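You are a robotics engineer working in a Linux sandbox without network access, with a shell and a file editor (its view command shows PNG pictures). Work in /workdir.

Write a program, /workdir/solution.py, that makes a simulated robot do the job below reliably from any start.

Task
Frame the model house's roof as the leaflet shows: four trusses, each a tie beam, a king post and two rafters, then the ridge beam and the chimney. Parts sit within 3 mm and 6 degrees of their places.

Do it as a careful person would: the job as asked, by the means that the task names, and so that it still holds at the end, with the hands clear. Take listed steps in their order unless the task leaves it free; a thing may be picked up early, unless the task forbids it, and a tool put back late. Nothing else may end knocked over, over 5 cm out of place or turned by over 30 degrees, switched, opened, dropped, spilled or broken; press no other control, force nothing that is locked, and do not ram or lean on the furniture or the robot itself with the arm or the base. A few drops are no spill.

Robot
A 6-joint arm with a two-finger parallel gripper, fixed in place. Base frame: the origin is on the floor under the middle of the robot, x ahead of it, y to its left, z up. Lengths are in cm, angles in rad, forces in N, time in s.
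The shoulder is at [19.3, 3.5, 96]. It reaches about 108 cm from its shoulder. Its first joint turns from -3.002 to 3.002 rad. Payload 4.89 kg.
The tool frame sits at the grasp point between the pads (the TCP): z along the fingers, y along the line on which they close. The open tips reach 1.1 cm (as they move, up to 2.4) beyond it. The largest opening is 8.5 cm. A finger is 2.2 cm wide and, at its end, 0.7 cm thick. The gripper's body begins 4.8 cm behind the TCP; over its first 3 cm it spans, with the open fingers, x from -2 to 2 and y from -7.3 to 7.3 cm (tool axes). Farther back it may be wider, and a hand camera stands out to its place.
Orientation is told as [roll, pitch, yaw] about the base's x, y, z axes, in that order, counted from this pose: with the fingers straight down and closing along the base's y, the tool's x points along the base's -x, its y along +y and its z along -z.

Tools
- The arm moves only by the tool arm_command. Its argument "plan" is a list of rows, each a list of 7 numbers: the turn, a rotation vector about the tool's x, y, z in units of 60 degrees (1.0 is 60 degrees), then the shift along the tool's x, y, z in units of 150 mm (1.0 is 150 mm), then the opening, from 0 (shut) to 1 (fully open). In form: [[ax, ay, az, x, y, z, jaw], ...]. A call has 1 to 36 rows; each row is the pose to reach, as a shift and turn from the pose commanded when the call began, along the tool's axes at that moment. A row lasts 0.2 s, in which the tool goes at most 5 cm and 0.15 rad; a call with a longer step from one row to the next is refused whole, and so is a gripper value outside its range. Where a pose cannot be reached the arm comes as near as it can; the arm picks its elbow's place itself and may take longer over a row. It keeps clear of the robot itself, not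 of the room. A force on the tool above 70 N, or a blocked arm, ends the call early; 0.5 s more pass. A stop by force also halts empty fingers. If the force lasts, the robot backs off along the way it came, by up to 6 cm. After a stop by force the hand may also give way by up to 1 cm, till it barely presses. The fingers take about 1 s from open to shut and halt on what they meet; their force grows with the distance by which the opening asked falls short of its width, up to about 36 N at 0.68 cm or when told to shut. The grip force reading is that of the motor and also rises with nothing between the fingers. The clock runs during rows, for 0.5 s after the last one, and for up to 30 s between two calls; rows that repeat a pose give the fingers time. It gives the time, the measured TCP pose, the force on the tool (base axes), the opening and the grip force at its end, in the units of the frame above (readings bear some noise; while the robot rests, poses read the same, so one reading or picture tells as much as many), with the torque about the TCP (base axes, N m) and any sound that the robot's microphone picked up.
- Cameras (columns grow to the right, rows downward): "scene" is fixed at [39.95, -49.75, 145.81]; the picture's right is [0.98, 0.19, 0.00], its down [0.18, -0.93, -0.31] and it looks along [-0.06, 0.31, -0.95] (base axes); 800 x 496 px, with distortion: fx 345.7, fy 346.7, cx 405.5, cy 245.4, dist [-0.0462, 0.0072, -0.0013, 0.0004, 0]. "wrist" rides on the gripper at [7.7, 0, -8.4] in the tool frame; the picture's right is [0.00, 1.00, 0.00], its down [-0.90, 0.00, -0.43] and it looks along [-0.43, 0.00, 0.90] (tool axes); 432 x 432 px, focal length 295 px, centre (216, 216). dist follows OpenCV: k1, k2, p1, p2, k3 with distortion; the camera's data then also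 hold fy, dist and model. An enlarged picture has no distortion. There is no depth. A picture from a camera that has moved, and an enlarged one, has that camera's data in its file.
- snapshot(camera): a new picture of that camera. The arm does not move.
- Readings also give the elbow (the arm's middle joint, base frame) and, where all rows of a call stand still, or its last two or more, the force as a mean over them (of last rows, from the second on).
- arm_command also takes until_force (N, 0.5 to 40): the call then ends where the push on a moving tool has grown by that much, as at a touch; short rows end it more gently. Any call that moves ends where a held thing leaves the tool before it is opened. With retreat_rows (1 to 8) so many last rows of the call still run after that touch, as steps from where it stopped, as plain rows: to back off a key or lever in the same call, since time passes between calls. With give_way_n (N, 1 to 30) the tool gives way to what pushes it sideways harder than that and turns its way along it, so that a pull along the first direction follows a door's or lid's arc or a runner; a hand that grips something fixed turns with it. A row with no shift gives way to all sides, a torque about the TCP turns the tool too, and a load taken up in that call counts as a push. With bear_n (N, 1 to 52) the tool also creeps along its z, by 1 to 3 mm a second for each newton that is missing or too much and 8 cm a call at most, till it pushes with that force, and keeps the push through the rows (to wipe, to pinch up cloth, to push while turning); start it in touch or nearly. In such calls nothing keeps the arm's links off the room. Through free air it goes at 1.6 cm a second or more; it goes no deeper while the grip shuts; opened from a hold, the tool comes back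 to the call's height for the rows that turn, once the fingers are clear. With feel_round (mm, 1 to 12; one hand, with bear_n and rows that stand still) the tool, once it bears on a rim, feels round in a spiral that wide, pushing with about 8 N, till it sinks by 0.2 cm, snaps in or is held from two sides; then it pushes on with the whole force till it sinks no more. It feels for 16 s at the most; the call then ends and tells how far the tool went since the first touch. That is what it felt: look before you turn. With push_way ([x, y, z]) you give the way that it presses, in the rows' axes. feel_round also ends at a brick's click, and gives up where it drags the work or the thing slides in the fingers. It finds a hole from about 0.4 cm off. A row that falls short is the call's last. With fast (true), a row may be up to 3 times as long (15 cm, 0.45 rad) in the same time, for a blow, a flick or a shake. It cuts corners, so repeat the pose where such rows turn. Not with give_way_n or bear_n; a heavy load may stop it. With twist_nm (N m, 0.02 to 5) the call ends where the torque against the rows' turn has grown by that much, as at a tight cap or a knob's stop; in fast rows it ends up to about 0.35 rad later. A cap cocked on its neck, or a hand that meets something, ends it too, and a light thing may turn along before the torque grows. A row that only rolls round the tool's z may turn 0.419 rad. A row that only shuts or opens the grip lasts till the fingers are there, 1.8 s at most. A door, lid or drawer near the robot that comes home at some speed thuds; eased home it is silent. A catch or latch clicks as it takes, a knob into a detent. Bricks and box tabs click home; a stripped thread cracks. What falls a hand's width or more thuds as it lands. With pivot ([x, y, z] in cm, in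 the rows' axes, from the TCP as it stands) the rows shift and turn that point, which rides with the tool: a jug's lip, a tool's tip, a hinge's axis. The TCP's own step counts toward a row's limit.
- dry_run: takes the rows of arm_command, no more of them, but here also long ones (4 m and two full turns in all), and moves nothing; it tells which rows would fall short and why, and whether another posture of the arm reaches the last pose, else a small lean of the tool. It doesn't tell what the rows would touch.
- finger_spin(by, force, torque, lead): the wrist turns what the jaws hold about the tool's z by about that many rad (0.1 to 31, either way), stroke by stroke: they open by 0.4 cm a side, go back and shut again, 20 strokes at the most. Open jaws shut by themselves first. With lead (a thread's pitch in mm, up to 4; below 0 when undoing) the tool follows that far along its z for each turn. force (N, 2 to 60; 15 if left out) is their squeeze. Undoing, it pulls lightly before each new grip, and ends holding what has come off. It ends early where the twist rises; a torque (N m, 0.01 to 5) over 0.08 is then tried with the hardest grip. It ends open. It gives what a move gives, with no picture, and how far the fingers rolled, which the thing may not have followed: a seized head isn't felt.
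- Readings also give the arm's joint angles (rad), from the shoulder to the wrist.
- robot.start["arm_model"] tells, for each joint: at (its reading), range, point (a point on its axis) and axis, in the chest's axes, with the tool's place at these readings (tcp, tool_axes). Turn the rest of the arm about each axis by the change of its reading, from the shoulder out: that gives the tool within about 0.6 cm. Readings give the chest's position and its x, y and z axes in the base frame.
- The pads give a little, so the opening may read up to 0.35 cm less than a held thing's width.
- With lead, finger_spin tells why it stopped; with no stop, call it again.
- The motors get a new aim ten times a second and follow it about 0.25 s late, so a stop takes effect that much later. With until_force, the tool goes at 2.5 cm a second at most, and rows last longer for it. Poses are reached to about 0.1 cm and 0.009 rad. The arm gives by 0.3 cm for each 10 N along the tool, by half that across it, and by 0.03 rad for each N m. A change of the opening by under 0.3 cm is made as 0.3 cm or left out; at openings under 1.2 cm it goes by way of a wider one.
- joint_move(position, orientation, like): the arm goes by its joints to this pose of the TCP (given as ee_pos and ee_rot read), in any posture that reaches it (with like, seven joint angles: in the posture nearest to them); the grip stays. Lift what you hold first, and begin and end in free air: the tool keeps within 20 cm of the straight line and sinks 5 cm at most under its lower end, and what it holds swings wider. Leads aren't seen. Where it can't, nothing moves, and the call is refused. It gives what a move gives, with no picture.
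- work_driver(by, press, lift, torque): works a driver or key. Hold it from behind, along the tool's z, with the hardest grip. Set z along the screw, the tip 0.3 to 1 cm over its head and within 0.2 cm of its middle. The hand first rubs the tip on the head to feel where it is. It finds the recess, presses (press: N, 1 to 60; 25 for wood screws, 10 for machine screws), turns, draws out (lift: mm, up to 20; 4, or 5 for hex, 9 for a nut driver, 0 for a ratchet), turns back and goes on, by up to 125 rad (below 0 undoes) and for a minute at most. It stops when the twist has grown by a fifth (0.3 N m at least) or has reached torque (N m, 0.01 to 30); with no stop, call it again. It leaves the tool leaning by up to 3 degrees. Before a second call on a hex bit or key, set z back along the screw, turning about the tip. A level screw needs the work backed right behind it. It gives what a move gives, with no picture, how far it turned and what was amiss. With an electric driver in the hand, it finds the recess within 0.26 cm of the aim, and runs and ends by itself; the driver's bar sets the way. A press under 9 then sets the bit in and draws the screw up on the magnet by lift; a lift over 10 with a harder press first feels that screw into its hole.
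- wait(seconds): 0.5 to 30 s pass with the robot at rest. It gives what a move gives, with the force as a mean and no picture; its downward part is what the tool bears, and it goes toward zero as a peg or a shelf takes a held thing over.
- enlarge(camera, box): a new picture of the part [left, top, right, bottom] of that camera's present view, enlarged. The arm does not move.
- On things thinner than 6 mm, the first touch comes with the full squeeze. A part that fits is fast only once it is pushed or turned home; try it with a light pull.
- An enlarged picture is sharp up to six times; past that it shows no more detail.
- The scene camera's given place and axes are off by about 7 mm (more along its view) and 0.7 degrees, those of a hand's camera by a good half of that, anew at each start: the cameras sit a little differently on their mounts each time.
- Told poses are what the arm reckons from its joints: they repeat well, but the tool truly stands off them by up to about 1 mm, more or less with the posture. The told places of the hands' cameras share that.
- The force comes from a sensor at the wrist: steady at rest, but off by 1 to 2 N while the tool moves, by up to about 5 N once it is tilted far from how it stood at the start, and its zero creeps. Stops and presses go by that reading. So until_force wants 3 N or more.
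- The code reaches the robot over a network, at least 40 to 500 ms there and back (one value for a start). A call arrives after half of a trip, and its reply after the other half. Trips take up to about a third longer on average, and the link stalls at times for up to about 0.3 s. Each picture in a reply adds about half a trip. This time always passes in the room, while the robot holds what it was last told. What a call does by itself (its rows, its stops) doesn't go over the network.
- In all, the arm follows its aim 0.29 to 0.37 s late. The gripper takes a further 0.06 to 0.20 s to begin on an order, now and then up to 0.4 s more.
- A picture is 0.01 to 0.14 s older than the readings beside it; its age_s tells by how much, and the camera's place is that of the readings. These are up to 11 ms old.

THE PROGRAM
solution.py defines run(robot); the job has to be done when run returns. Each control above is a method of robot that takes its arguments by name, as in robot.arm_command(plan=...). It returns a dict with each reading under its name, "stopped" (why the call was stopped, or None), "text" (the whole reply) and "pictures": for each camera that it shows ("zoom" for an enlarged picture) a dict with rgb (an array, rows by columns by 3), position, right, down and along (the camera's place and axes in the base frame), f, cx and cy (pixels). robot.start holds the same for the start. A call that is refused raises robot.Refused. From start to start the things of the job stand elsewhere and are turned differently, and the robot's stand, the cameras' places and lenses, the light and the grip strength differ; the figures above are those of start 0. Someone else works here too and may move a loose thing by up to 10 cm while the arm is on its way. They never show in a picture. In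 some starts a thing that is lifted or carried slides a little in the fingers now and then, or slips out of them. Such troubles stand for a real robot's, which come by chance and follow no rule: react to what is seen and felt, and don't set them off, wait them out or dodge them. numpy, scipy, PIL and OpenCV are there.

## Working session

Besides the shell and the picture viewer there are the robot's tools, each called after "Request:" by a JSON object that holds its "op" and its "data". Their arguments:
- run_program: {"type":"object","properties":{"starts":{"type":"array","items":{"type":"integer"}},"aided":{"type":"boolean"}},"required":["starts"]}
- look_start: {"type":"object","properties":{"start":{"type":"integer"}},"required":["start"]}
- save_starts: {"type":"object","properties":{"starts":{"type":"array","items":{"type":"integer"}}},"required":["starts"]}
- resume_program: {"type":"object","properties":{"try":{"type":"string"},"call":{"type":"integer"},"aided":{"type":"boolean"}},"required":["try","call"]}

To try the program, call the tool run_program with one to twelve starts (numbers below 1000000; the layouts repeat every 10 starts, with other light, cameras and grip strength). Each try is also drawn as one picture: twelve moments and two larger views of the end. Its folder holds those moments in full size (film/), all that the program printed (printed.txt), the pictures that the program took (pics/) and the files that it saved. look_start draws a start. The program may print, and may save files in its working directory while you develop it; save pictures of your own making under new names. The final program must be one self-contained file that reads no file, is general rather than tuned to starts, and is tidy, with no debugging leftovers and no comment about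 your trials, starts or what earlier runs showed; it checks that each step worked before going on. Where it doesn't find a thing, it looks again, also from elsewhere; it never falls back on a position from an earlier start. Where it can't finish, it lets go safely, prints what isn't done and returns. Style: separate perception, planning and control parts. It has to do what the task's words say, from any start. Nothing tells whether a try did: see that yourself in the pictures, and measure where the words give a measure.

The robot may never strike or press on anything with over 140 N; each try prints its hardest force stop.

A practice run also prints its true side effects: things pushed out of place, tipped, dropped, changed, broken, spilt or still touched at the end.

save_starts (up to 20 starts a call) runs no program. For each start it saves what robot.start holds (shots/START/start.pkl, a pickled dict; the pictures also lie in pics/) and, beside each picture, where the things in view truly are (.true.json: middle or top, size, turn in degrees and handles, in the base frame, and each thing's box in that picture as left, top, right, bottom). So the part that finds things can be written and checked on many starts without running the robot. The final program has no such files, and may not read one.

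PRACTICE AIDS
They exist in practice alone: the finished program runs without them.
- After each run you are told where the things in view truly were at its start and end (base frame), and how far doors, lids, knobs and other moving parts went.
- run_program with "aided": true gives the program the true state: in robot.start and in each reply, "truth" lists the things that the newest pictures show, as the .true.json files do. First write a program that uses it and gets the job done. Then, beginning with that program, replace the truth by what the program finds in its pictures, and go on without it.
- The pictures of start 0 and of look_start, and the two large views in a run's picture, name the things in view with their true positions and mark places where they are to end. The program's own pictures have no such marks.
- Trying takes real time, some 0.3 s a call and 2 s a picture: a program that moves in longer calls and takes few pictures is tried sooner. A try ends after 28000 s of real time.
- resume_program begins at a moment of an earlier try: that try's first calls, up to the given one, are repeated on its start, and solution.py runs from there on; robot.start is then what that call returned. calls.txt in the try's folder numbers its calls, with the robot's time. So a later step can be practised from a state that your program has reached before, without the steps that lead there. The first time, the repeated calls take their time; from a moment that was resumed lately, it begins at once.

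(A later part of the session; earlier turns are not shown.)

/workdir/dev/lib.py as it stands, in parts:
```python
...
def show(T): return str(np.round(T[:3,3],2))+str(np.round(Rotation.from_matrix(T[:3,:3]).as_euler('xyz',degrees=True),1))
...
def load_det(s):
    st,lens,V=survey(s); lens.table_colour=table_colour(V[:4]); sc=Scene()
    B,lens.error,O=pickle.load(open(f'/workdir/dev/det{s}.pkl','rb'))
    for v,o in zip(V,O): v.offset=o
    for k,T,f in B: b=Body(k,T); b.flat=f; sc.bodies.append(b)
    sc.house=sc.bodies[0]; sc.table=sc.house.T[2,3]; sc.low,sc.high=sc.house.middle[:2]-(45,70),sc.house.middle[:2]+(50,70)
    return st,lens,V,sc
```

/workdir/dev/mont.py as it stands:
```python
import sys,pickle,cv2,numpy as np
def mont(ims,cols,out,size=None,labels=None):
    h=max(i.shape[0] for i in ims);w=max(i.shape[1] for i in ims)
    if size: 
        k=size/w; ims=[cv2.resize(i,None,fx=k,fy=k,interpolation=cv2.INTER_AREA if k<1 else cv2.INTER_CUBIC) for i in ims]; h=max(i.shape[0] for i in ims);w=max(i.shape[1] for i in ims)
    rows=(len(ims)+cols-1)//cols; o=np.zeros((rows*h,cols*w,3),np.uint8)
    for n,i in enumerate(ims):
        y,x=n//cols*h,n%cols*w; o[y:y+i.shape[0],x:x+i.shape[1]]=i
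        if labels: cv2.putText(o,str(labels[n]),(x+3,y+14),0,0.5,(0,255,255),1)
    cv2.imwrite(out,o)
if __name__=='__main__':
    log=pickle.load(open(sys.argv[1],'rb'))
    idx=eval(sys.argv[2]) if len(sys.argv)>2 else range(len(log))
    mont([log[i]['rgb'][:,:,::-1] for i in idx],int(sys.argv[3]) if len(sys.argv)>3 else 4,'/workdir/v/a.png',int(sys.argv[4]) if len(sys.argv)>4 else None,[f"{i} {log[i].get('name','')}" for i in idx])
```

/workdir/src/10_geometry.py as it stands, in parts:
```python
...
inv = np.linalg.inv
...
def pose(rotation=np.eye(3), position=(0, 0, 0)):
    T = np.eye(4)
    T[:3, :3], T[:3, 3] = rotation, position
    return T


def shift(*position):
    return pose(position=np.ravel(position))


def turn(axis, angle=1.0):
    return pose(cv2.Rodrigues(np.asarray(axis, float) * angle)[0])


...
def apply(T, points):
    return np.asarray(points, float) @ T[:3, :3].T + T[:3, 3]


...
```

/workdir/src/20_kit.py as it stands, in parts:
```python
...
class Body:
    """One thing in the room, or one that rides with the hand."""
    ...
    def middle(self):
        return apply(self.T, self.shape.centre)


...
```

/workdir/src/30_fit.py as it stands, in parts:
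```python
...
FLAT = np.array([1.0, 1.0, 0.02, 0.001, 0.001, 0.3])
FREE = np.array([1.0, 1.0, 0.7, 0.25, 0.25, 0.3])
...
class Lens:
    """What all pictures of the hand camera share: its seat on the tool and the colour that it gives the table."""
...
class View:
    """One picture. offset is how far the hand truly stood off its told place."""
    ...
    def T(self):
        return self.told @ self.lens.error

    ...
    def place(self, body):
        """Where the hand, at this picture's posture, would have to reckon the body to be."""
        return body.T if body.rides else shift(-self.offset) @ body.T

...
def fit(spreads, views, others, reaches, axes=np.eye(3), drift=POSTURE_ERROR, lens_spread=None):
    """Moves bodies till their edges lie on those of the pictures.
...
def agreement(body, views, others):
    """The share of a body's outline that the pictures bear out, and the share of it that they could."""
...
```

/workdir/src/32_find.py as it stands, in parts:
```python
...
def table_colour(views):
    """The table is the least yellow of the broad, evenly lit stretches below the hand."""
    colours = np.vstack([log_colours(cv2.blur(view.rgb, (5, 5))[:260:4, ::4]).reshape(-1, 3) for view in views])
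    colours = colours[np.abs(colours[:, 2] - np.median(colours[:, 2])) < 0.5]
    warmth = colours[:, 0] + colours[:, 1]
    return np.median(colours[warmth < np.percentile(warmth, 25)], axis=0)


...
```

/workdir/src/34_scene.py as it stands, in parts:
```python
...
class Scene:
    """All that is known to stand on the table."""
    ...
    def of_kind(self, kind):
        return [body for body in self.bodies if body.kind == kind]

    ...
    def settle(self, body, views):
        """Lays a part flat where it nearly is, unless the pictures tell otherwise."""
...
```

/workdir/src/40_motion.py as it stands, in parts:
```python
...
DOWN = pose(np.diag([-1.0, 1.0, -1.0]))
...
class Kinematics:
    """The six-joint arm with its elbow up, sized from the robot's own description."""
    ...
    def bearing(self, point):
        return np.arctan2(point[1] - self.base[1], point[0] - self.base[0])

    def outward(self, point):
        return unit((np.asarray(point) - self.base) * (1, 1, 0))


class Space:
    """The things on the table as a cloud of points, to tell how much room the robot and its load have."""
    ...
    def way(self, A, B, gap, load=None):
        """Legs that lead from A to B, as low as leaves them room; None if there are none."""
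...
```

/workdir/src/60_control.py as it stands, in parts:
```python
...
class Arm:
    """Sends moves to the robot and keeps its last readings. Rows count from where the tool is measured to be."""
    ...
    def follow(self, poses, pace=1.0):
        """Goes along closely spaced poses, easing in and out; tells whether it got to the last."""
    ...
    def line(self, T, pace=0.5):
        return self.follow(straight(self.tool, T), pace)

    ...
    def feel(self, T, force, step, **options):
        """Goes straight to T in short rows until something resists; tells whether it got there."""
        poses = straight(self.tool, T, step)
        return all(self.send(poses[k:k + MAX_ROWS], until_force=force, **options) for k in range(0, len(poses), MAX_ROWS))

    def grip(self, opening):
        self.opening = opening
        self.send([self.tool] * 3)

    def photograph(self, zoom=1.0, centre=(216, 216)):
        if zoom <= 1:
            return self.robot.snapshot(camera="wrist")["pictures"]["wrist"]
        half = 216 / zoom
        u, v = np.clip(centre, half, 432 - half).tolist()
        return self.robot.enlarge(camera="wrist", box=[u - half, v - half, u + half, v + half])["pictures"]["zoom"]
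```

```bash
cd /workdir; cat src/34_scene.py src/40_motion.py src/60_control.py
```

```text
# ======================================================================================================
# Perception: keeping track of the table
# ======================================================================================================

FROM_AFAR, FROM_NEAR = (1.4, 1.0, 0.6), (0.35, 0.25, 0.15, 0.1)
LAYOUT_ORDER = ("leaflet", "chimney", "rack", "post", "stand", "holder", "tie", "ridge", "rafter")


def paint_agreement(body, views, others):
    """The share of a body's visible probes that show its paint, and how many views' worth of them are visible."""
    probes = apply(body.T, probes_of(body.kind)[0] + body.shape.centre)
    paint, in_front, _ = LOOKS[body.kind]
    good = total = 0.0
    for view in views:
        shown = view.shows(probes, [b for b in (*view.riders, *others) if b is not body])
        u, v = np.round(view.project(probes[shown])[0] / 2).astype(int).T
        shares = view.paints
        good += shares[paint][v, u].sum()
        total += shown.sum() - 0.8 * sum(shares[other][v, u].sum() for other in in_front)
    return good / max(total, 1e-9), total / len(probes)


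def clearance(body, others):
    """How far a body is from the nearest of the others; below zero where it reaches into one."""
    near = [b for b in others if b is not body and np.linalg.norm(b.middle - body.middle) < b.shape.radius + body.shape.radius]
    points = apply(body.T, body.shape.surface[::3])
    return min([9.0] + [b.shape.depth(apply(inv(b.T), points)).min() for b in near])


@functools.lru_cache(None)
def resting_faces(kind):
    """The planes on which a thing can lie still."""
    shape = SHAPES[kind]
    weight, planes = shape.surface.mean(0), faces_of(shape.corners)[0]
    feet = weight - (planes[:, :3] @ weight + planes[:, 3])[:, None] * planes[:, :3]
    return planes[(feet @ planes[:, :3].T + planes[:, 3]).max(1) < 1e-6]


class Scene:
    """All that is known to stand on the table."""

    def __init__(self):
        self.bodies, self.house, self.table = [], None, None
        self.low = self.high = None

    def of_kind(self, kind):
        return [body for body in self.bodies if body.kind == kind]

    def missing(self, kind):
        return COUNTS[kind] - len(self.of_kind(kind))

    def merit(self, body, views):
        """How well the pictures, and the things around, bear a body out: 1 at best."""
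        edges, _ = agreement(body, views, self.bodies)
        paint, seen = paint_agreement(body, views, self.bodies)
        gap = 0 if self.table is None else min(apply(body.T, body.shape.corners)[:, 2].min() - self.table,
                                               clearance(body, self.bodies) + RACK_PLATE * 2 * (body.kind == "post"))
        return (0.6 * edges + 0.4 * paint) * min(1, 0.5 + seen) - 0.5 * max(0, -gap - 0.3) - 0.15 * np.clip(gap - 0.6, 0, 2)

    def settle(self, body, views):
        """Lays a part flat where it nearly is, unless the pictures tell otherwise."""
        planes = resting_faces(body.kind)
        plane = planes[(planes[:, :3] @ body.T[2, :3]).argmin()]
        axis, height = np.cross(body.T[:3, :3] @ plane[:3], -Z), -plane[:3] @ body.shape.centre - plane[3]
        floor = self.table + RACK_PLATE * (body.kind == "post" and plane[2] < -0.99)
        if np.linalg.norm(axis) < 7 * DEG and abs(body.middle[2] - height - floor) < 0.45:
            flat = Body(body.kind, shift(*body.middle[:2], floor + height) @ turn(unit(axis), np.arcsin(np.linalg.norm(axis)))
                        @ shift(-body.middle) @ body.T)
            others = [b for b in self.bodies if b is not body]
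            fit({flat: FLAT}, views, others, FROM_NEAR, drift=0)
            if agreement(flat, views, others)[0] > agreement(body, views, others)[0] - 0.06:
                body.T, body.flat = flat.T, True
                return
        body.flat = False

    def tell_apart(self, body, views):
        """Of two ways round that look much alike, takes the one that the pictures favour; tells by how much."""
        others = [b for b in self.bodies if b is not body]
        twin = Body(body.kind, body.T @ LOOKALIKES[body.kind])
        for rival in (body, twin):
            fit({rival: FLAT if body.flat else FREE}, views, others, (0.25, 0.15, 0.1), drift=0)
        (share, size), (twin_share, twin_size) = (agreement(rival, views, others) for rival in (body, twin))
        lead = ((twin_share - 0.35) * twin_size - (share - 0.35) * size) / max(size, twin_size, 1e-9)
        if lead > 0:
            body.T = twin.T
        return abs(lead)

    def best_of(self, kind, poses, views, spread):
        rivals = [Body(kind, T) for T in poses]
        for body in rivals:
            if spread is FLAT:
                body.T[2, 3] += self.table + RACK_PLATE * (kind == "post") - apply(body.T, body.shape.corners)[:, 2].min()
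            fit({body: spread}, views, self.bodies, (2.5,) * (LOOKS[kind][2] >= 1) + FROM_AFAR + FROM_NEAR, drift=0)
        merits = [self.merit(body, views) for body in rivals]
        return rivals[np.argmax(merits)], max(merits)

    def detect(self, kind, views, low=None, high=None, any_way=False):
        """Looks for the missing things of a kind between two corners of the table, and adds those that it finds."""
        low, high = (self.low, self.high) if low is None else (low, high)
        top = 18 if any_way or kind == "leaflet" else SHAPES[kind].corners[:, 2].max() + 1
        added = []
        while self.missing(kind) > 0:
            found = []
            groups = guesses(views, kind, self.bodies, (*low, self.table), (*high, self.table + top), any_way)
            for _, poses in itertools.islice(groups, self.missing(kind) + 4):
                body, merit = self.best_of(kind, poses, views, FREE if any_way else FLAT)
                found.append((merit, body))
            fresh = []
            for merit, body in sorted(found, key=lambda pair: -pair[0]):
                clear = clearance(body, fresh) > 1.0
                if merit > max(0.5, max(m for m, _ in found) - 0.15) and clear and self.missing(kind) > 0:
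                    body.flat, body.merit = not any_way, merit
                    if any_way:
                        self.settle(body, views)
                    if kind in LOOKALIKES:
                        self.tell_apart(body, views)
                    self.bodies.append(body)
                    fresh.append(body)
            if not fresh:
                break
            added += fresh
        return added

    def find_house(self, views, height):
        """Looks for the house on a table that lies somewhere below the given height."""
        ground = np.vstack([view.T[:3, 3] + ray * (height - 30 - view.T[2, 3]) / ray[2] for view in views
                            for ray in view.rays(view.size * np.array([(0, 0), (1, 0), (0, 0.7), (1, 0.7)]))])
        groups = guesses(views, "house", [], (*ground.min(0)[:2], height - 45), (*ground.max(0)[:2], height - 12), False)
        found = [self.best_of("house", poses, views, np.array([2, 2, 2, 0.001, 0.001, 0.2]))
                 for _, poses in itertools.islice(groups, 5)]
        return max(found, key=lambda pair: pair[1], default=(None, 0))

# ======================================================================================================
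# Planning: reach, room and ways
# ======================================================================================================

FULL_GAP = 8.5
DOWN = pose(np.diag([-1.0, 1.0, -1.0]))
HAND_MARGINS = np.array([0.0, 0.03, 0.25, 0.3, 0.3, 0.3, 0.6, 0.6, 0.6, 0.6])
LINK_RADIUS = 6.0


class Kinematics:
    """The six-joint arm with its elbow up, sized from the robot's own description."""

    def __init__(self, start):
        model = start["arm_model"]
        used = [0, 1, 3, 4, 5, 6]
        point, axis = np.array(model["point"])[used], np.array(model["axis"])[used]
        self.base = point[0] + start["chest position"]
        self.upper = np.linalg.norm(np.cross(point[2] - point[1], axis[1]))
        self.fore = np.linalg.norm(np.cross(point[3] - point[2], axis[1]))
        self.side = (point[4] - point[0]) @ axis[1]
        self.link = abs((point[5] - point[4]) @ axis[4])
        self.hand = (np.array(model["tcp"]) - point[4]) @ axis[5]
        self.low, self.high = np.array(model["range"])[used].T
        self.low, self.high = np.maximum(self.low + 0.06, (-9, -9, 0.3, -9, 0.4, -9)), np.minimum(self.high - 0.06, (9, 9, 2.7, 9, 2.74, 9))

    def joints(self, T):
        """Joint angles for a tool pose, or None where it is out of easy reach."""
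        along = T[:3, 2]
        centre = T[:3, 3] - self.hand * along - self.base
        span = np.hypot(*centre[:2])
        if span < self.side + 8:
            return None
        pan = np.arctan2(centre[1], centre[0]) - np.arcsin(self.side / span)
        radial, lateral = np.array([np.cos(pan), np.sin(pan), 0]), np.array([-np.sin(pan), np.cos(pan), 0])
        a_r, a_l, a_z = along @ radial, along @ lateral, along[2]
        pitch = np.arctan2(-a_r, -a_z)
        link = np.cos(pitch) * radial - np.sin(pitch) * Z
        r, z = centre @ radial - self.link * np.cos(pitch), centre[2] + self.link * np.sin(pitch)
        cosine = (r * r + z * z - self.upper ** 2 - self.fore ** 2) / (2 * self.upper * self.fore)
        if abs(cosine) > 1:
            return None
        elbow = np.arccos(cosine)
        shoulder = np.arctan2(r, z) - np.arctan2(self.fore * np.sin(elbow), self.upper + self.fore * cosine)
        q = np.array([pan, shoulder, elbow, shoulder + elbow - pitch, np.arccos(np.clip(a_l, -1, 1)),
                      np.arctan2(T[:3, 1] @ link, -T[:3, 0] @ link)])
        return q if (q > self.low).all() and (q < self.high).all() else None

    def skeleton(self, q):
        """The tool's pose, and the points from the elbow out to the back of the hand."""
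        radial, lateral = np.array([np.cos(q[0]), np.sin(q[0]), 0]), np.array([-np.sin(q[0]), np.cos(q[0]), 0])
        pitch = q[1] + q[2] - q[3]
        elbow = self.base + self.upper * (np.sin(q[1]) * radial + np.cos(q[1]) * Z)
        wrist = elbow + self.fore * (np.sin(q[1] + q[2]) * radial + np.cos(q[1] + q[2]) * Z)
        link = np.cos(pitch) * radial - np.sin(pitch) * Z
        along = np.cos(q[4]) * lateral - np.sin(q[4]) * (np.sin(pitch) * radial + np.cos(pitch) * Z)
        centre = wrist + self.side * lateral + self.link * link
        T = frame(np.cross(link, along), along, centre + self.hand * along) @ turn(Z, q[5])
        return T, np.array([elbow, wrist, wrist + self.side * lateral, centre, centre + (self.hand - 18) * along])

    def bearing(self, point):
        return np.arctan2(point[1] - self.base[1], point[0] - self.base[0])

    def outward(self, point):
        return unit((np.asarray(point) - self.base) * (1, 1, 0))


class Space:
    """The things on the table as a cloud of points, to tell how much room the robot and its load have."""

    def __init__(self, kinematics, bodies, table):
        self.kinematics, self.table = kinematics, table
        self.cloud = np.vstack([apply(body.T, body.shape.surface) for body in bodies] or [np.zeros((1, 3))])
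        self.coarse = self.cloud[::7]
        self.tree = cKDTree(self.cloud)
        self._boxes = {}

    def near(self, point, radius):
        return self.cloud[self.tree.query_ball_point(point, radius, return_sorted=False)]

    def hand_room(self, T, gap):
        """The least room around hand and arm at a tool pose, up to 3 cm; below zero where they cannot be."""
        q = self.kinematics.joints(T)
        if q is None:
            return -9.0
        if gap not in self._boxes:
            boxes = hand_boxes(gap)
            corners = np.array([apply(B, box(*np.outer(half, (-1, 1)).ravel())) for B, half in boxes])
            self._boxes[gap] = ([inv(B) for B, _ in boxes], [half for _, half in boxes],
                                np.concatenate([corners, corners * (1, -1, 1)], axis=1))
        backs, halves, corners = self._boxes[gap]
        room = min(3.0, ((corners @ T[2, :3]).min(1) + T[2, 3] - self.table - HAND_MARGINS).min())
        joints = self.kinematics.skeleton(q)[1]
        room = min(room, joints[:, 2].min() - LINK_RADIUS - self.table)
        if room < 0:
            return room
        points = apply(inv(T), self.near(apply(T, (1, 0, -6)), 14))
        points[:, 1] = np.abs(points[:, 1])
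        for back, half, margin, ends in zip(backs, halves, HAND_MARGINS, corners):
            reach = room + margin
            close = points[(points[:, 2] < ends[:, 2].max() + reach) & (points[:, 2] > ends[:, 2].min() - reach)]
            if len(close):
                outside = np.abs(apply(back, close)) - half
                distance = np.linalg.norm(np.maximum(outside, 0), axis=1) + np.minimum(outside.max(1), 0)
                room = min(room, distance.min() - margin)
                if room < 0:
                    return room
        tall = self.coarse[self.coarse[:, 2] > joints[:, 2].min() - LINK_RADIUS - room]
        for a, b in zip(joints[:-1], joints[1:]) if len(tall) else ():
            share = np.clip((tall - a) @ (b - a) / ((b - a) @ (b - a)), 0, 1)
            room = min(room, np.linalg.norm(tall - a - np.outer(share, b - a), axis=1).min() - LINK_RADIUS)
        return room

    def load_room(self, shape, T):
        """The least room around a part at a pose, up to 3 cm."""
        room = min(3.0, apply(T, shape.corners)[:, 2].min() - self.table)
        points = self.near(apply(T, shape.centre), shape.radius + 3)
        return min(room, shape.depth(apply(inv(T), points)).min()) if len(points) else room

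    def room(self, T, gap, load=None):
        """As hand_room, with a load: a body whose pose is given in the tool frame."""
        room = self.hand_room(T, gap)
        return room if load is None or room < 0 else min(room, self.load_room(load.shape, T @ load.T))

    def raised(self, T, rise):
        """The pose so much higher, drawn in towards the robot as far as its reach calls for."""
        for pull in np.arange(0, 1.5 * rise + 0.1, 0.5):
            higher = shift(rise * Z - pull * self.kinematics.outward(T[:3, 3])) @ T
            if self.kinematics.joints(higher) is not None:
                return higher
        return None

    def swing(self, A, B):
        """Poses along which the joints turn evenly from A to B."""
        a, b = self.kinematics.joints(A), self.kinematics.joints(B)
        if a is None or b is None:
            return straight(A, B)
        count = int(np.ceil(max(np.abs(b - a).max() / 0.12, np.abs(b - a)[:3].max() / 0.025, 1)))
        return [self.kinematics.skeleton(a + (b - a) * k / count)[0] for k in range(1, count)] + [B]

    def way(self, A, B, gap, load=None):
        """Legs that lead from A to B, as low as leaves them room; None if there are none."""
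        ends = [max(self.room(T, gap, load), -0.3) for T in (A, B)]

        def clear(poses, need):
            return all(self.room(T, gap, load) >= need for T in poses)

        distance, angle = apart(A, B)
        if distance < 6 and angle < 0.3 and clear(straight(A, B)[:-1], min(*ends, 1.5) - 0.3):
            return [straight(A, B)]
        for height in np.arange(min(A[2, 3], B[2, 3]), self.table + 46, 2.5):
            up, over = (T if T[2, 3] > height - 0.5 else self.raised(T, height - T[2, 3]) for T in (A, B))
            if up is None or over is None:
                continue
            across = self.swing(up, over)
            if (clear([up, *across], 2.0) and (up is A or clear(straight(A, up), min(ends[0], 0.3) - 0.3))
                    and (over is B or clear(straight(over, B), min(ends[1], 0.3) - 0.3))):
                return [straight(A, up)] * (up is not A) + [across] + [straight(over, B)] * (over is not B)
        return None


def straight(A, B, spacing=1.0):
    distance, angle = apart(A, B)
    count = int(np.ceil(max(distance / spacing, angle / 0.1, 1)))
    return [blend(A, B, k / count) for k in range(1, count + 1)]


# ======================================================================================================
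# Control
# ======================================================================================================

MAX_ROWS, ROW_SHIFT, ROW_TURN = 36, 4.6, 0.138


class Arm:
    """Sends moves to the robot and keeps its last readings. Rows count from where the tool is measured to be."""

    def __init__(self, robot):
        self.robot, self.reading = robot, robot.start
        self.opening = min(self.gap, FULL_GAP)

    @property
    def tool(self):
        turned = Rotation.from_euler("xyz", self.reading["ee_rot"]).as_matrix()
        return pose(turned, self.reading["ee_pos"]) @ DOWN

    @property
    def gap(self):
        return self.reading["finger_gap"]

    @property
    def force(self):
        return np.array(self.reading.get("mean force", self.reading["wrist_force"]))

    def send(self, poses, **options):
        """One call; tells whether it ran through."""
        back = inv(self.tool)
        plan = [[*(rotation_vector(back @ T) / (60 * DEG)).tolist(), *((back @ T)[:3, 3] / 15).tolist(),
                 float(self.opening / FULL_GAP)] for T in poses]
        self.reading = self.robot.arm_command(plan=plan, **options)
        return not self.reading["stopped"]

    def follow(self, poses, pace=1.0):
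        """Goes along closely spaced poses, easing in and out; tells whether it got to the last."""
        poses = [self.tool, *poses]
        effort = np.cumsum([0] + [max(np.divide(apart(A, B), (ROW_SHIFT, ROW_TURN))) / pace + 1e-9
                                  for A, B in zip(poses[:-1], poses[1:])])
        calls = int(np.ceil(effort[-1] / (MAX_ROWS - 5)))
        for call in range(calls):
            length = effort[-1] / calls
            rows = np.arange(int(np.ceil(length)) + 2) + 0.5
            speed = np.minimum(1, np.minimum(rows, len(rows) - rows) / 2)
            marks = np.interp(length * (call + np.cumsum(speed) / speed.sum()), effort, np.arange(len(poses)))
            way = [blend(poses[int(k)], poses[min(int(k) + 1, len(poses) - 1)], k % 1) for k in marks]
            way = [*straight(self.tool, way[0], ROW_SHIFT / 2), *way[1:], way[-1]]
            if not self.send(way[:MAX_ROWS]) or apart(self.tool, way[-1])[0] > 0.7:
                return False
        return True

    def line(self, T, pace=0.5):
        return self.follow(straight(self.tool, T), pace)

    def settle(self, T, within=0.025):
        """Takes out the small error that a move leaves."""
        for _ in range(4):
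            distance, angle = apart(self.tool, T)
            if distance < within and angle < 0.0025:
                return
            self.send(straight(self.tool, T, 0.5) + [T, T])

    def feel(self, T, force, step, **options):
        """Goes straight to T in short rows until something resists; tells whether it got there."""
        poses = straight(self.tool, T, step)
        return all(self.send(poses[k:k + MAX_ROWS], until_force=force, **options) for k in range(0, len(poses), MAX_ROWS))

    def grip(self, opening):
        self.opening = opening
        self.send([self.tool] * 3)

    def photograph(self, zoom=1.0, centre=(216, 216)):
        if zoom <= 1:
            return self.robot.snapshot(camera="wrist")["pictures"]["wrist"]
        half = 216 / zoom
        u, v = np.clip(centre, half, 432 - half).tolist()
        return self.robot.enlarge(camera="wrist", box=[u - half, v - half, u + half, v + half])["pictures"]["zoom"]
```

```bash
cd /workdir; cat dev/lib.py dev/det.py dev/survey_run.py dev/build.sh dev/sub.py
```

```text
import sys,pickle,glob,time
sys.path.insert(0,'/workdir/dev')
from mont import mont
for f in sorted(glob.glob('/workdir/src/*.py')): exec(compile(open(f).read(),f,'exec'))
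np.set_printoptions(suppress=True,linewidth=200,precision=3)
def at(x,y,z,yaw,rx=0,ry=0): return shift(x,y,z)@turn(Z,yaw*DEG)@turn(Y,ry*DEG)@turn(X,rx*DEG)
def show(T): return str(np.round(T[:3,3],2))+str(np.round(Rotation.from_matrix(T[:3,:3]).as_euler('xyz',degrees=True),1))
def draw(view,bodies,k=2,others=None):
    im=cv2.resize(view.rgb[:,:,::-1],None,fx=k,fy=k,interpolation=cv2.INTER_CUBIC)
    for t in traces(bodies,[view],others or bodies):
        t.search(.12)
        for p,c,m,n in zip(t.pixels,t.clarity,t.miss,t.noise):
            x,y=np.round((p+.5)*k-.5).astype(int); im[max(y,0):y+2,max(x,0):x+2]=(0,255,0) if c>.5 and abs(m)<1.5*n else (255,0,255)
    return im
def survey(s,run='009'):
    d=pickle.load(open(f'/workdir/runs/{run}_start{s}/log.pkl','rb')); st=d['start']
    tool=pose(Rotation.from_euler('xyz',st['ee_rot']).as_matrix(),st['ee_pos'])@DOWN
    lens=Lens(st['pictures']['wrist'],tool)
    return st,lens,[View(p,lens,p['tool'],p['gap']) for p in d['log']]
def true_house(st):
    t=[t for t in st['truth'] if t['name']=='model house'][0]
    return at(*t['centre'][:2],74,t['yaw'])@shift(1.75,0,0)
def calib0(lens,V):
    P=[]
    for v in V[:4]:
        p=Body('pads',v.tool,pads_shape(v.gap),True); v.riders.append(p); P.append(p)
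    fit({p:np.zeros(6) for p in P},V[:4],[],[1.5,1.2,1,.6,.3,.2,.1,.1],lens_spread=np.r_[[.6]*3,[.0]*3])
    return P
def calib(lens,V,h,P):
    fit({h:np.array([1,1,1,.001,.001,.1])},V,[],[1.4,1,.6],drift=0)
    fit({h:np.array([1,1,1,.001,.001,.1]),**{p:np.zeros(6) for p in P}},V,[],[.45,.45,.35,.3,.2,.15,.1,.1,.1],lens_spread=np.r_[[.3]*3,[.01]*3])
NAMES={'rafter':'rafter','tie beam':'tie','king post':'post','model house':'house'}
def compare(bodies,truth):
    out=[]
    for t in truth:
        k=NAMES.get(t['name']); c=[b for b in bodies if b.kind==k]
        if not c: out.append(f"NO {k}"); continue
        b=min(c,key=lambda b:np.linalg.norm(b.middle-t['centre'])); d=np.linalg.norm(b.middle-t['centre'])
        dy=(np.degrees(np.arctan2(b.T[1,0],b.T[0,0]))-t['yaw']+180)%360-180; tilt=np.degrees(np.arccos(b.T[2,2]))
        if k!='rafter': dy=(dy+90)%180-90
        bad=d>.35 or 3<abs(dy)<177
        if bad: out.append(f"{k} {t['centre']} d={d:.2f} dy={dy:.0f} tilt {tilt:.0f}/{t['tilt']} m={b.merit:.2f}")
        elif abs(dy)>90: out.append('flip')
    return out
def load_det(s):
    st,lens,V=survey(s); lens.table_colour=table_colour(V[:4]); sc=Scene()
    B,lens.error,O=pickle.load(open(f'/workdir/dev/det{s}.pkl','rb'))
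    for v,o in zip(V,O): v.offset=o
    for k,T,f in B: b=Body(k,T); b.flat=f; sc.bodies.append(b)
    sc.house=sc.bodies[0]; sc.table=sc.house.T[2,3]; sc.low,sc.high=sc.house.middle[:2]-(45,70),sc.house.middle[:2]+(50,70)
    return st,lens,V,sc
exec(open('/workdir/dev/lib.py').read())
for s in eval(sys.argv[1]):
    st,lens,V=survey(s); lens.table_colour=table_colour(V[:4]); sc=Scene(); P=calib0(lens,V); e=lens.error[:3,3]; t0=time.time()
    h,m=sc.find_house(V[1:3],106); print(s,'house',round(m,2),show(inv(true_house(st))@h.T),round(time.time()-t0,1))
    calib(lens,V,h,P); print('   calibrated',show(inv(true_house(st))@h.T),show(lens.error),e,np.round(agreement(h,V,[]),2)); sc.bodies=[h]; sc.house=h; sc.table=h.T[2,3]; sc.low,sc.high=h.middle[:2]-(45,70),h.middle[:2]+(50,70)
    for k in LAYOUT_ORDER:
        t0=time.time(); a=sc.detect(k,V,any_way=k=='rafter'); print('  ',k,[round(float(b.merit),2) for b in a],f'{time.time()-t0:.1f}s',end='')
    print('\n  ',compare(sc.bodies,st['truth']))
    pickle.dump(([(b.kind,b.T,b.flat) for b in sc.bodies],lens.error,[v.offset for v in V]),open(f'/workdir/dev/det{s}.pkl','wb'))
    if len(sys.argv)>2: mont([draw(V[i],sc.bodies) for i in eval(sys.argv[2])],2,'v/a.png')
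import pickle
def run(robot):
    arm=Arm(robot); kin=Kinematics(robot.start); log=[]
    q=kin.joints(arm.tool); print(q.round(3),robot.start['joint angles'],apart(kin.skeleton(q)[0],arm.tool))
    sp=Space(kin,[],74.)
    house=[t for t in robot.start['truth'] if t['name']=='model house'][0]; H=np.array(house['centre']); az=kin.bearing(H)
    p=robot.start['pictures']['wrist']; Xc=inv(arm.tool)@pose(np.c_[p['right'],p['down'],p['along']],p['position'])
    def shot(name,T,zoom=1):
        for leg in sp.way(arm.tool,T,8.5):
            if not arm.follow(leg): print('short',name,arm.reading['text'])
        log.append(dict(arm.photograph(zoom),name=name,tool=arm.tool,gap=arm.gap))
        print(name,np.round(apart(arm.tool,T),3),np.round(kin.joints(arm.tool)-np.array(arm.reading['joint angles'])[[0,1,3,4,5,6]],3))
    def ring(r,a,z): return shift(kin.base[0],kin.base[1],0)@turn(Z,a)@shift(r,0,z)@DOWN
    for a in (-48,-16,16,48): shot('inner',ring(47,az+a*DEG,106))
    for a in (48,24,0,-24,-48): shot('outer',ring(74,az+a*DEG,106))
    for yaw,tilt in ((-80,0),(0,-20),(80,0),(0,20)):
        R=turn(Z,az+yaw*DEG)@turn(Y,-tilt*DEG)@DOWN@Xc
        shot('house',pose(R[:3,:3],H-R[:3,2]*38)@inv(Xc),1.5)
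    pickle.dump(dict(log=log,start=robot.start),open('log.pkl','wb'))
#!/bin/bash
# dev/build.sh [extra files]: joins the sources (and a development tail) into solution.py
cd /workdir && cat src/*.py "$@" > solution.py && python3 -c "import ast;ast.parse(open('solution.py').read())" && wc -l solution.py
def sub(f,*pairs):
    f='/workdir/'+f; s=open(f).read()
    for a,b in pairs:
        assert a in s,(f,a)
        s=s.replace(a,b)
    open(f,'w').write(s)
def between(f,a,b,new):
    f='/workdir/'+f; s=open(f).read(); i=s.index(a); j=s.index(b,i) if b else len(s)
    open(f,'w').write(s[:i]+new+s[j:])
```

Request:
{"op": "look_start", "data": {"start": 0}}

```text
t: 0.0
ee_pos: [32.67, -48.86, 99.55]
ee_rot: [0.0, 0.0, 0.0]
wrist_force: [0.0, 0.0, 0.0]
wrist_torque: [0.0, 0.0, 0.0]
finger_gap: 8.51
grasp_force: 0.0
joint angles: [-1.314, 0.176, 0.0, 1.763, 1.939, 1.571, -1.314]
elbow: [8.6, -6.99, 137.8]
chest position: [-0.01, -0.01, 95.99]
chest axes: [[1.0, 0.0, 0.0], [0.0, 1.0, 0.0], [0.0, 0.0, 1.0]]
pictures: runs/012_start0/pics/000_scene.png, runs/012_start0/pics/000_wrist.png
```

```bash
cd /workdir; cat > dev/t.py <<'E'
exec(open('/workdir/dev/lib.py').read())
for s in (20,1,12,13,24,25,26,17,18,9):
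    st,lens,V,sc=load_det(s); kin=Kinematics(st)
    H=sc.house.T
    print(s,'house',show(H),'r',round(np.linalg.norm((H[:3,3]-kin.base)[:2])),'rel yaw',round(np.degrees((np.arctan2(H[1,0],H[0,0])-kin.bearing(H[:3,3])+np.pi)%(2*np.pi)-np.pi)))
    for k in ('holder','chimney','ridge','tie','post','rafter'):
        print('   ',k,[ (int(np.linalg.norm((b.middle-kin.base)[:2])),int(np.degrees(kin.bearing(b.middle)-kin.bearing(H[:3,3]))))+((int(np.degrees(np.arccos(b.T[2,2]))),) if k=='rafter' else ()) for b in sc.of_kind(k)])
E
export OMP_NUM_THREADS=1 OPENBLAS_NUM_THREADS=1; python3 dev/t.py
```

```text
20 house [ 63.59 -11.56  74.12][  0.1   0.1 -89.9] r 59 rel yaw -79
    holder [(72, 26)]
    chimney []
    ridge [(41, 3)]
    tie [(86, -17), (64, -21), (73, -23), (53, -30)]
    post [(74, -33), (78, -31), (81, -29), (70, -35)]
    rafter [(52, 46, 81), (66, 39, 3), (68, 18, 25), (59, 25, 1), (75, 1, 89), (83, 38, 90), (42, 33, 90), (44, 27, 90)]
1 house [60.81 47.7  74.05][  0.1   0.1 139.7] r 73 rel yaw 99
    holder [(79, 20)]
    chimney [(81, 15)]
    ridge [(48, -9)]
    tie [(84, -35), (70, -25), (69, -15), (66, -21)]
    post [(84, -26), (80, -28), (76, -30), (88, -25)]
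    rafter [(79, 25, 89), (73, 20, 85), (62, 36, 94), (54, 22, 104), (86, 31, 95), (79, 41, 101)]
12 house [47.66 46.99 74.18][-0.1 -0.2 46.1] r 63 rel yaw -2
    holder [(81, 24)]
    chimney [(87, 25)]
    ridge [(42, -4)]
    tie [(80, -10), (58, -18), (57, -13), (55, -29)]
    post [(53, -42), (66, -35), (61, -37), (57, -39)]
    rafter [(75, 35, 1), (72, 37, 1), (74, 19, 90), (59, 35, 86), (55, 20, 90), (62, 44, 90), (76, 12, 90), (86, 32, 90)]
13 house [47.31 55.62 74.08][ -0.1  -0.1 -42.3] r 69 rel yaw -96
    holder [(90, 16)]
    chimney [(90, 6)]
    ridge [(53, 6)]
    tie [(57, -31), (81, -23), (65, -13), (70, -19)]
    post [(85, -29), (75, -36), (78, -33), (82, -31)]
    rafter [(99, 21, 89), (71, 20, 1), (78, 17, 26), (84, 0, 86), (61, 30, 89), (63, 24, 89), (90, 30, 90), (86, 16, 83)]
24 house [56.71 47.24 74.12][ -0.2   0.1 -45. ] r 69 rel yaw -88
    holder [(86, 21)]
    chimney [(92, 27)]
    ridge [(53, -3)]
    tie [(90, -12), (63, -15), (77, -24), (75, -18)]
    post [(77, -30), (73, -32), (85, -27), (81, -29)]
    rafter [(75, 30, 93), (88, 7, 90), (58, 29, 89), (75, 41, 90), (66, 24, 26), (54, 14, 90), (94, 16, 89), (90, 22, 89)]
25 house [60.85 42.91 74.  ][ -0.1   0.1 -46.4] r 70 rel yaw -84
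    holder [(84, 22)]
    chimney [(87, 2)]
    ridge [(51, 8)]
    tie [(76, -13), (59, -19), (75, -20), (96, -27)]
    post [(78, -24), (91, -21), (82, -23), (87, -22)]
    rafter [(59, 39, 83), (72, 15, 90), (87, 21, 90), (80, 39, 97), (86, 15, 89), (86, 29, 88), (57, 40, 74), (88, 26, 90)]
26 house [53.51 42.72 74.1 ][ -0.1  -0.1 -42.2] r 64 rel yaw -84
    holder [(81, 23)]
    chimney [(85, 14)]
    ridge [(46, 7)]
    tie [(85, -13), (70, -25), (61, -16), (62, -23)]
    post [(77, -31), (72, -37), (74, -34), (70, -41)]
    rafter [(61, 27, 89), (79, 8, 89), (71, 35, 1), (52, 27, 96), (63, 42, 90), (81, 38, 89), (73, 34, 91), (60, 18, 101)]
17 house [40.04 48.49 74.1 ][  0.1   0.  -43.2] r 59 rel yaw -98
    holder [(81, 18)]
    chimney [(51, 27)]
    ridge [(42, -3)]
    tie [(76, -14), (63, -31), (44, -35), (58, -23)]
    post [(56, -41), (69, -36), (65, -38), (60, -39)]
    rafter [(78, 0, 89), (79, 30, 26), (66, 22, 95), (80, 41, 96), (94, 25, 89), (83, 11, 90), (66, 20, 0), (61, 41, 90)]
18 house [ 57.27 -17.01  74.11][ -0.1  -0.1 -90.4] r 54 rel yaw -72
    holder [(66, 30)]
    chimney [(70, 22)]
    ridge [(38, -7)]
    tie [(85, -14), (59, -13), (72, -21), (64, -38)]
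    post [(76, -35), (83, -27), (78, -32), (81, -29)]
    rafter [(51, 26, 91), (57, 40, 92), (72, 9, 90), (73, 37, 90), (86, 30, 94), (45, 51, 106), (40, 35, 89), (35, 37, 89)]
9 house [53.7  55.16 74.09][ -0.1   0.1 -40.4] r 73 rel yaw -90
    holder [(94, 19)]
    chimney []
    ridge [(55, -4)]
    tie [(73, -13), (69, -25), (74, -18), (73, -15)]
    post [(79, -30), (75, -30), (84, -30), (89, -30)]
    rafter [(90, 30, 2), (92, 25, 93), (87, 32, 3), (95, 28, 25), (90, 28, 99), (96, 7, 114), (100, 15, 84), (67, 33, 90)]
```

View /workdir/runs/012_start0/pics/000_scene.png

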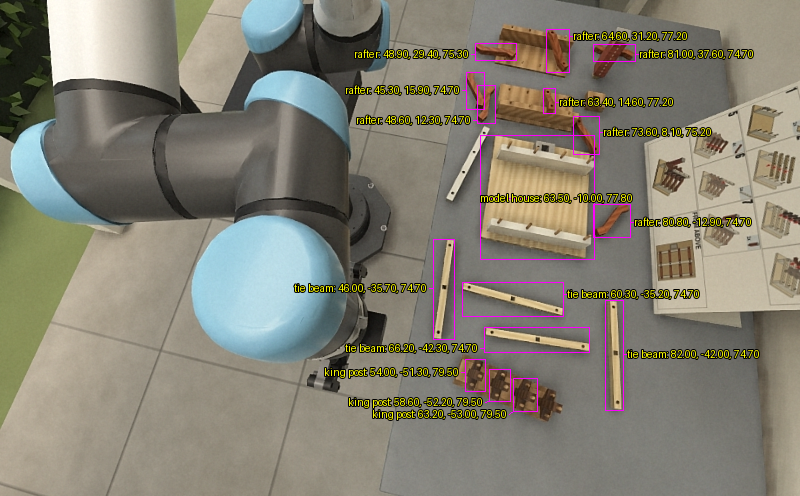

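```bash
cd /workdir; cat dev/ortho.py dev/see.py dev/mont.py; cat > dev/t.py <<'E'
exec(open('/workdir/dev/lib.py').read())
ims=[]
for s,i in ((9,5),(13,5),(1,5),(20,5),(12,5),(18,4)):
    st,lens,V,sc=load_det(s); ims.append(cv2.resize(V[i].rgb[:,:,::-1],None,fx=1.5,fy=1.5,interpolation=cv2.INTER_CUBIC))
mont(ims,3,'v/a.png')
E
python3 dev/t.py
```

```text
exec(open('/workdir/dev/lib.py').read())
ims=[];lab=[]
for s in eval(sys.argv[1]):
    d=pickle.load(open(f'/workdir/runs/009_start{s}/log.pkl','rb')); kin=Kinematics(d['start'])
    H=np.array([t for t in d['start']['truth'] if t['name']=='model house'][0]['centre']); az=kin.bearing(H)
    u,v=np.meshgrid(np.arange(65,-65,-.15),np.arange(105,20,-.15))
    P=apply(shift(6,0,0)@turn(Z,az),np.stack([v,u,0*u+75],-1).reshape(-1,3))
    best=np.full(len(P),-9.);out=np.zeros((len(P),3),np.uint8)
    for p in d['log'][:9]:
        C=pose(np.c_[p['right'],p['down'],p['along']],p['position']); q=apply(inv(C),P); px=q[:,:2]/q[:,2:]*p['f']+215.5
        ok=(px>0).all(1)&(px<431).all(1)&(q[:,2]>0)&~((px[:,1]>275)&(np.abs(px[:,0]-216)>95))
        sc=np.where(ok,-np.linalg.norm(P-C[:3,3],axis=1)/100,-9)
        m=px.astype(np.float32).reshape(*u.shape,2); c=cv2.remap(p['rgb'],m[...,0],m[...,1],cv2.INTER_LINEAR).reshape(-1,3)
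        k=sc>best; out[k]=c[k]; best[k]=sc[k]
    ims.append(out.reshape(*u.shape,3)[:,:,::-1].copy()); lab.append(s)
mont(ims,2,'/workdir/v/a.png',None,lab)
import sys,pickle
sys.path.insert(0,'/workdir/dev')
from mont import mont
d=pickle.load(open(sys.argv[1],'rb')); log=d['log'] if isinstance(d,dict) else d
idx=eval(sys.argv[2]) if len(sys.argv)>2 else range(len(log))
mont([log[i]['rgb'][:,:,::-1] for i in idx],int(sys.argv[3]) if len(sys.argv)>3 else 4,sys.argv[5] if len(sys.argv)>5 else '/workdir/v/a.png',int(sys.argv[4]) if len(sys.argv)>4 else None,[f"{i} {log[i].get('name','')}" for i in idx])
import sys,pickle,cv2,numpy as np
def mont(ims,cols,out,size=None,labels=None):
    h=max(i.shape[0] for i in ims);w=max(i.shape[1] for i in ims)
    if size: 
        k=size/w; ims=[cv2.resize(i,None,fx=k,fy=k,interpolation=cv2.INTER_AREA if k<1 else cv2.INTER_CUBIC) for i in ims]; h=max(i.shape[0] for i in ims);w=max(i.shape[1] for i in ims)
    rows=(len(ims)+cols-1)//cols; o=np.zeros((rows*h,cols*w,3),np.uint8)
    for n,i in enumerate(ims):
        y,x=n//cols*h,n%cols*w; o[y:y+i.shape[0],x:x+i.shape[1]]=i
        if labels: cv2.putText(o,str(labels[n]),(x+3,y+14),0,0.5,(0,255,255),1)
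    cv2.imwrite(out,o)
if __name__=='__main__':
    log=pickle.load(open(sys.argv[1],'rb'))
    idx=eval(sys.argv[2]) if len(sys.argv)>2 else range(len(log))
    mont([log[i]['rgb'][:,:,::-1] for i in idx],int(sys.argv[3]) if len(sys.argv)>3 else 4,'/workdir/v/a.png',int(sys.argv[4]) if len(sys.argv)>4 else None,[f"{i} {log[i].get('name','')}" for i in idx])
```

View /workdir/v/a.png

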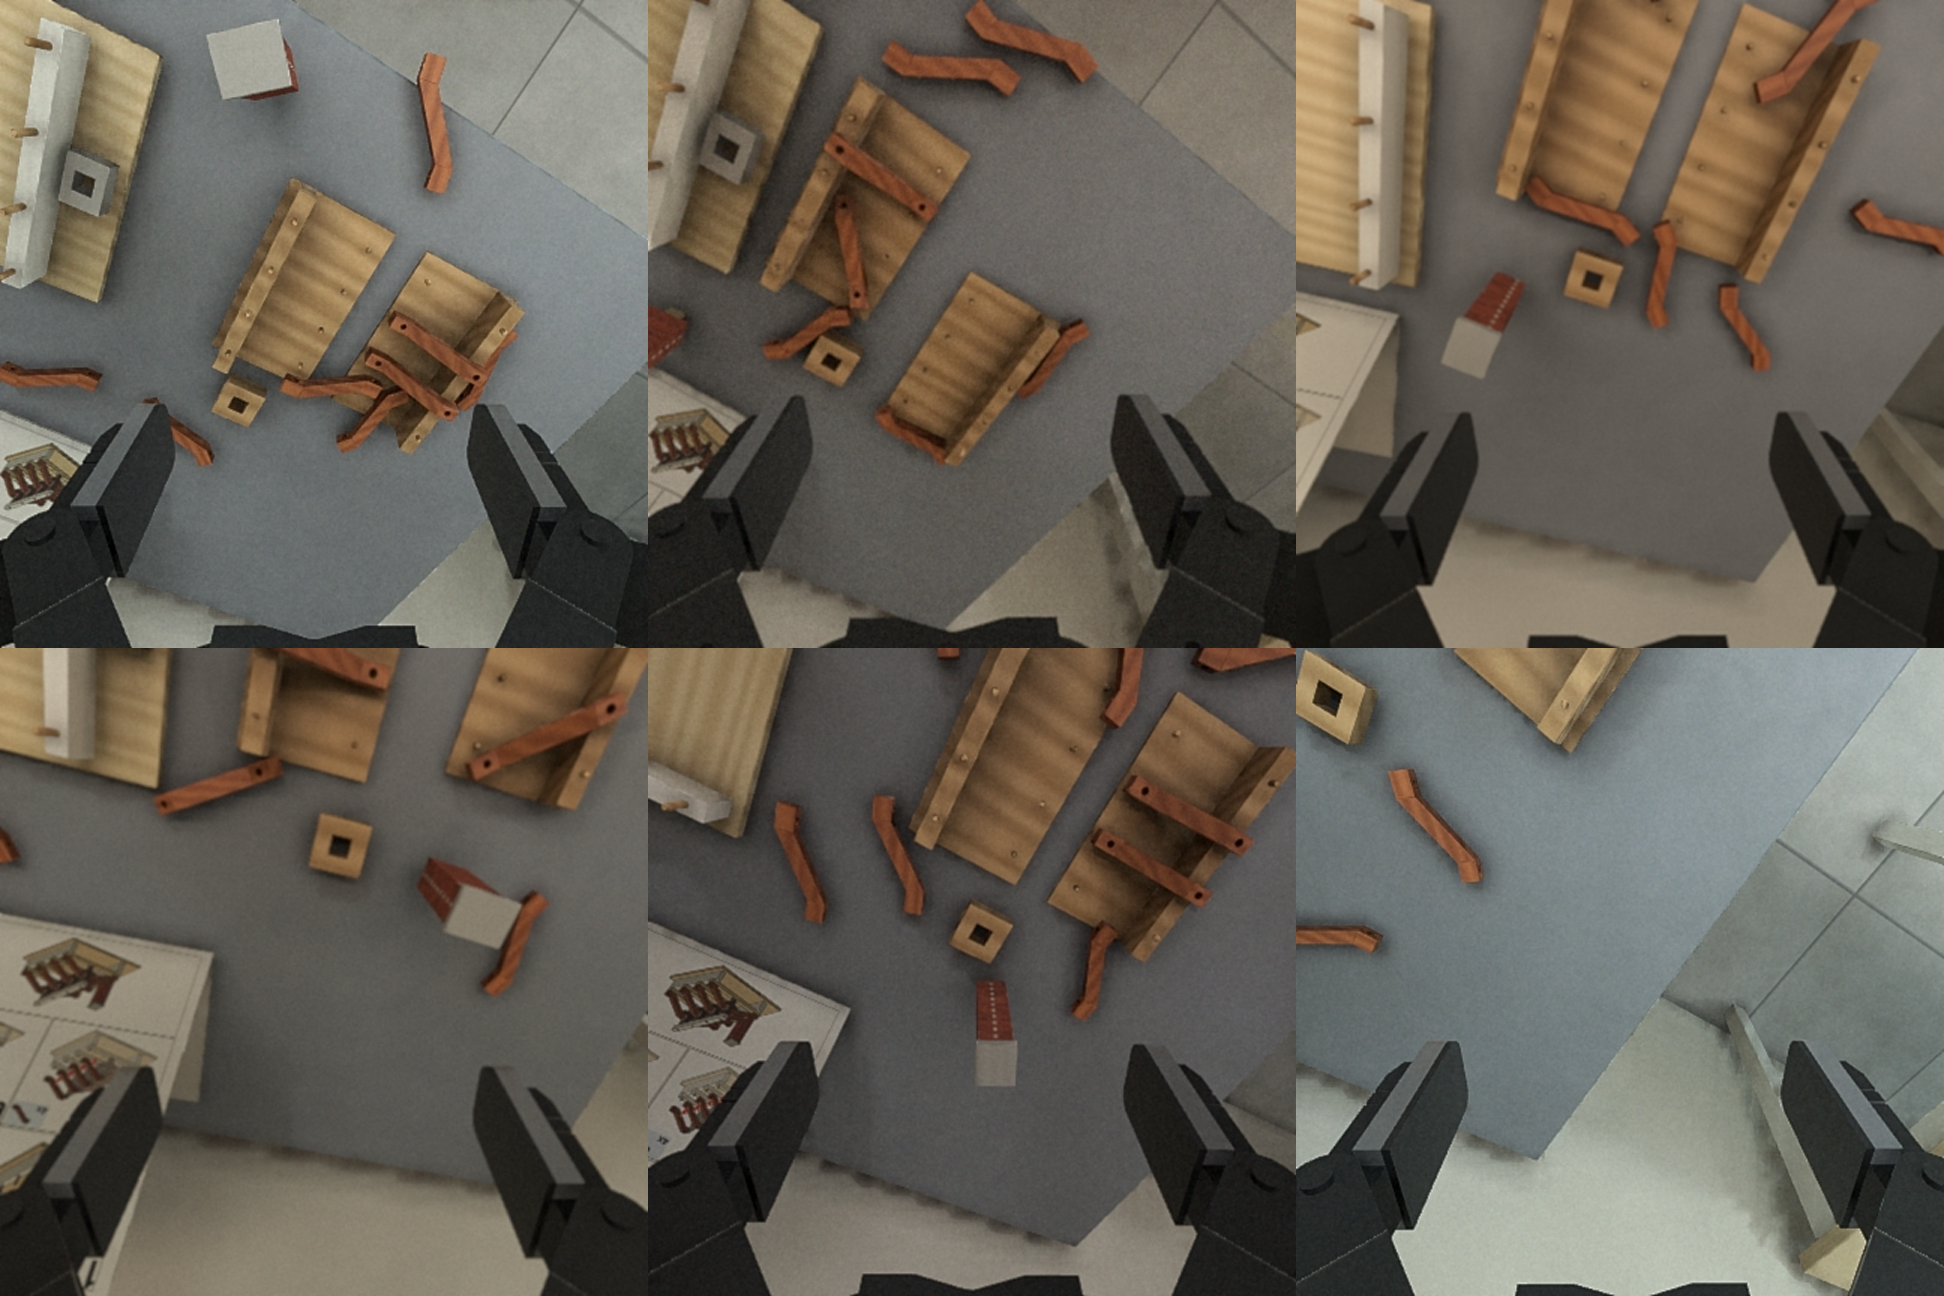

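```bash
cd /workdir; cat > dev/x_common.py <<'E'

import pickle, os, time
np.set_printoptions(suppress=True,linewidth=200,precision=3)
def show(T): return str(np.round(T[:3,3],2))+str(np.round(Rotation.from_matrix(T[:3,:3]).as_euler('xyz',degrees=True),1))
class Ex:
    def __init__(s,robot,n):
        s.robot=robot; s.arm=Arm(robot); s.log=[]
        d=pickle.load(open(f'/workdir/runs/009_start{n}/log.pkl','rb')); st=d['start']; s.kin=Kinematics(st)
        tool=pose(Rotation.from_euler('xyz',st['ee_rot']).as_matrix(),st['ee_pos'])@DOWN
        s.lens=Lens(st['pictures']['wrist'],tool)
        s.lens.table_colour=table_colour([View(p,s.lens,p['tool'],p['gap']) for p in d['log'][:4]])
        B,s.lens.error,O=pickle.load(open(f'/workdir/dev/det{n}.pkl','rb')); s.sc=sc=Scene()
        for k,T,f in B: b=Body(k,T); b.flat=f; sc.bodies.append(b)
        sc.house=sc.bodies[0]; sc.table=sc.house.T[2,3]; s.load=None
    def space(s,skip=()): return Space(s.kin,[b for b in s.sc.bodies if b not in skip],s.sc.table)
    def go(s,T):
        legs=s.space().way(s.arm.tool,T,round(max(s.arm.gap,0),1),s.load)
        if legs is None: print('NO WAY',show(T)); raise SystemExit
        for leg in legs:
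            if not s.arm.follow(leg): print('short',s.arm.reading['text'])
    def look(s,name,zoom=1,at=None):
        c=(216,216)
        if at is not None:
            q=apply(inv(s.arm.tool@s.lens.told@s.lens.error),at); c=q[:2]/q[2]*s.lens.f+216
        p=dict(s.arm.photograph(zoom,c),name=name,tool=s.arm.tool,gap=s.arm.gap); s.log.append(p)
        v=View(p,s.lens,p['tool'],p['gap']); p['bodies']=[(b.kind,b.T) for b in s.sc.bodies]; return v
    def note(s,v):
        s.log[-1]['bodies']=[(b.kind,b.T) for b in s.sc.bodies]; s.log[-1]['riders']=[(b.kind,b.T) for b in v.riders[1:]]; s.log[-1]['offset']=v.offset
    def say(s,name,T=None):
        r=s.arm.reading; print(name,'t',r['t'],show(inv(T)@s.arm.tool) if T is not None else '','F',r['wrist_force'],r.get('mean force',''),'M',r['wrist_torque'],'gap',r['finger_gap'],r['grasp_force'],r['stopped'])
    def save(s): pickle.dump(dict(log=s.log,error=s.lens.error),open('log.pkl','wb'))
E
cat > dev/x1.py <<'E'
def run(robot):
    e=Ex(robot,12); arm,sc=e.arm,e.sc
    try:
      for n,(y,off) in enumerate(((-9,0),(9,0.1))):
        tie=min(sc.of_kind('tie'),key=lambda b:np.linalg.norm(b.middle-e.kin.base)+100*(b.middle[2]>sc.table+3))
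        if tie.T[:3,0]@e.kin.outward(tie.middle)>0: tie.T=tie.T@turn(Z,np.pi)
        G=shift(1.5,0,1.85)@turn(X,np.pi)
        arm.opening=4; e.go(shift(0,0,7)@tie.T@G); e.say('hover',shift(0,0,7)@tie.T@G)
        v=e.look('tie'); T0=tie.T; fit({tie:FLAT},[v],sc.bodies,FROM_AFAR[1:]+FROM_NEAR,drift=0); e.note(v); print('refit',show(inv(T0)@tie.T))
        T=tie.T@G; arm.line(shift(0,0,2)@T); e.say('pre',T); arm.settle(shift(0,0,2)@T); e.say('settled',T)
        arm.feel(T,4,.4); e.say('down',T); arm.settle(T); e.say('settled',T); arm.grip(0); e.say('shut',T)
        sc.bodies.remove(tie); e.load=Body('tie',inv(arm.tool)@tie.T); print('load',show(e.load.T))
        arm.line(shift(0,0,3)@arm.tool); e.say('lift')
        goal=sc.house.T@shift(0,y,5.7)
        if goal[:3,0]@e.kin.outward(goal[:3,3])>0: goal=goal@turn(Z,np.pi)
        e.go(shift(0,0,3.4)@goal@inv(e.load.T)); 
        for k in range(2):
            v=e.look('carry'); r=Body('tie',arm.tool@e.load.T,rides=True); v.riders.append(r); H0=sc.house.T
            fit({r:np.array([.3,.03,.1,.003,.03,.003]),sc.house:np.array([.05,.05,.02,.001,.001,.002])},[v],sc.bodies,(.45,)+FROM_NEAR,axes=arm.tool[:3,:3]); e.note(v)
            e.load.T=inv(arm.tool)@r.T; print('load',show(e.load.T),'house',show(inv(H0)@sc.house.T),v.offset,agreement(r,[v],sc.bodies),agreement(sc.house,[v],sc.bodies))
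            goal=v.place(sc.house)@shift(0,y,5.7)
            if goal[:3,0]@e.kin.outward(goal[:3,3])>0: goal=goal@turn(Z,np.pi)
            T=goal@inv(e.load.T); arm.settle(shift(0,0,3.1)@T); e.say('settled',T)
        T=T@shift(0,off,0); arm.settle(shift(0,0,3.1)@T)
        for h in (2.4,1.2,.3,-.3):
            ok=arm.feel(shift(0,0,h)@T,5,.3); e.say(f'h{h}',T); e.look('down')
            if not ok: break
        arm.grip(3); e.say('open',T); arm.line(shift(0,0,6)@arm.tool); tie.T=goal; sc.bodies.append(tie); e.load=None
        v=e.look('after'); fit({tie:FREE},[v],sc.bodies,FROM_NEAR,drift=0); e.note(v); print('placed',show(inv(sc.house.T)@tie.T))
    finally: e.save()
E
dev/build.sh dev/x_common.py dev/x1.py
```

```text
1206 solution.py
```

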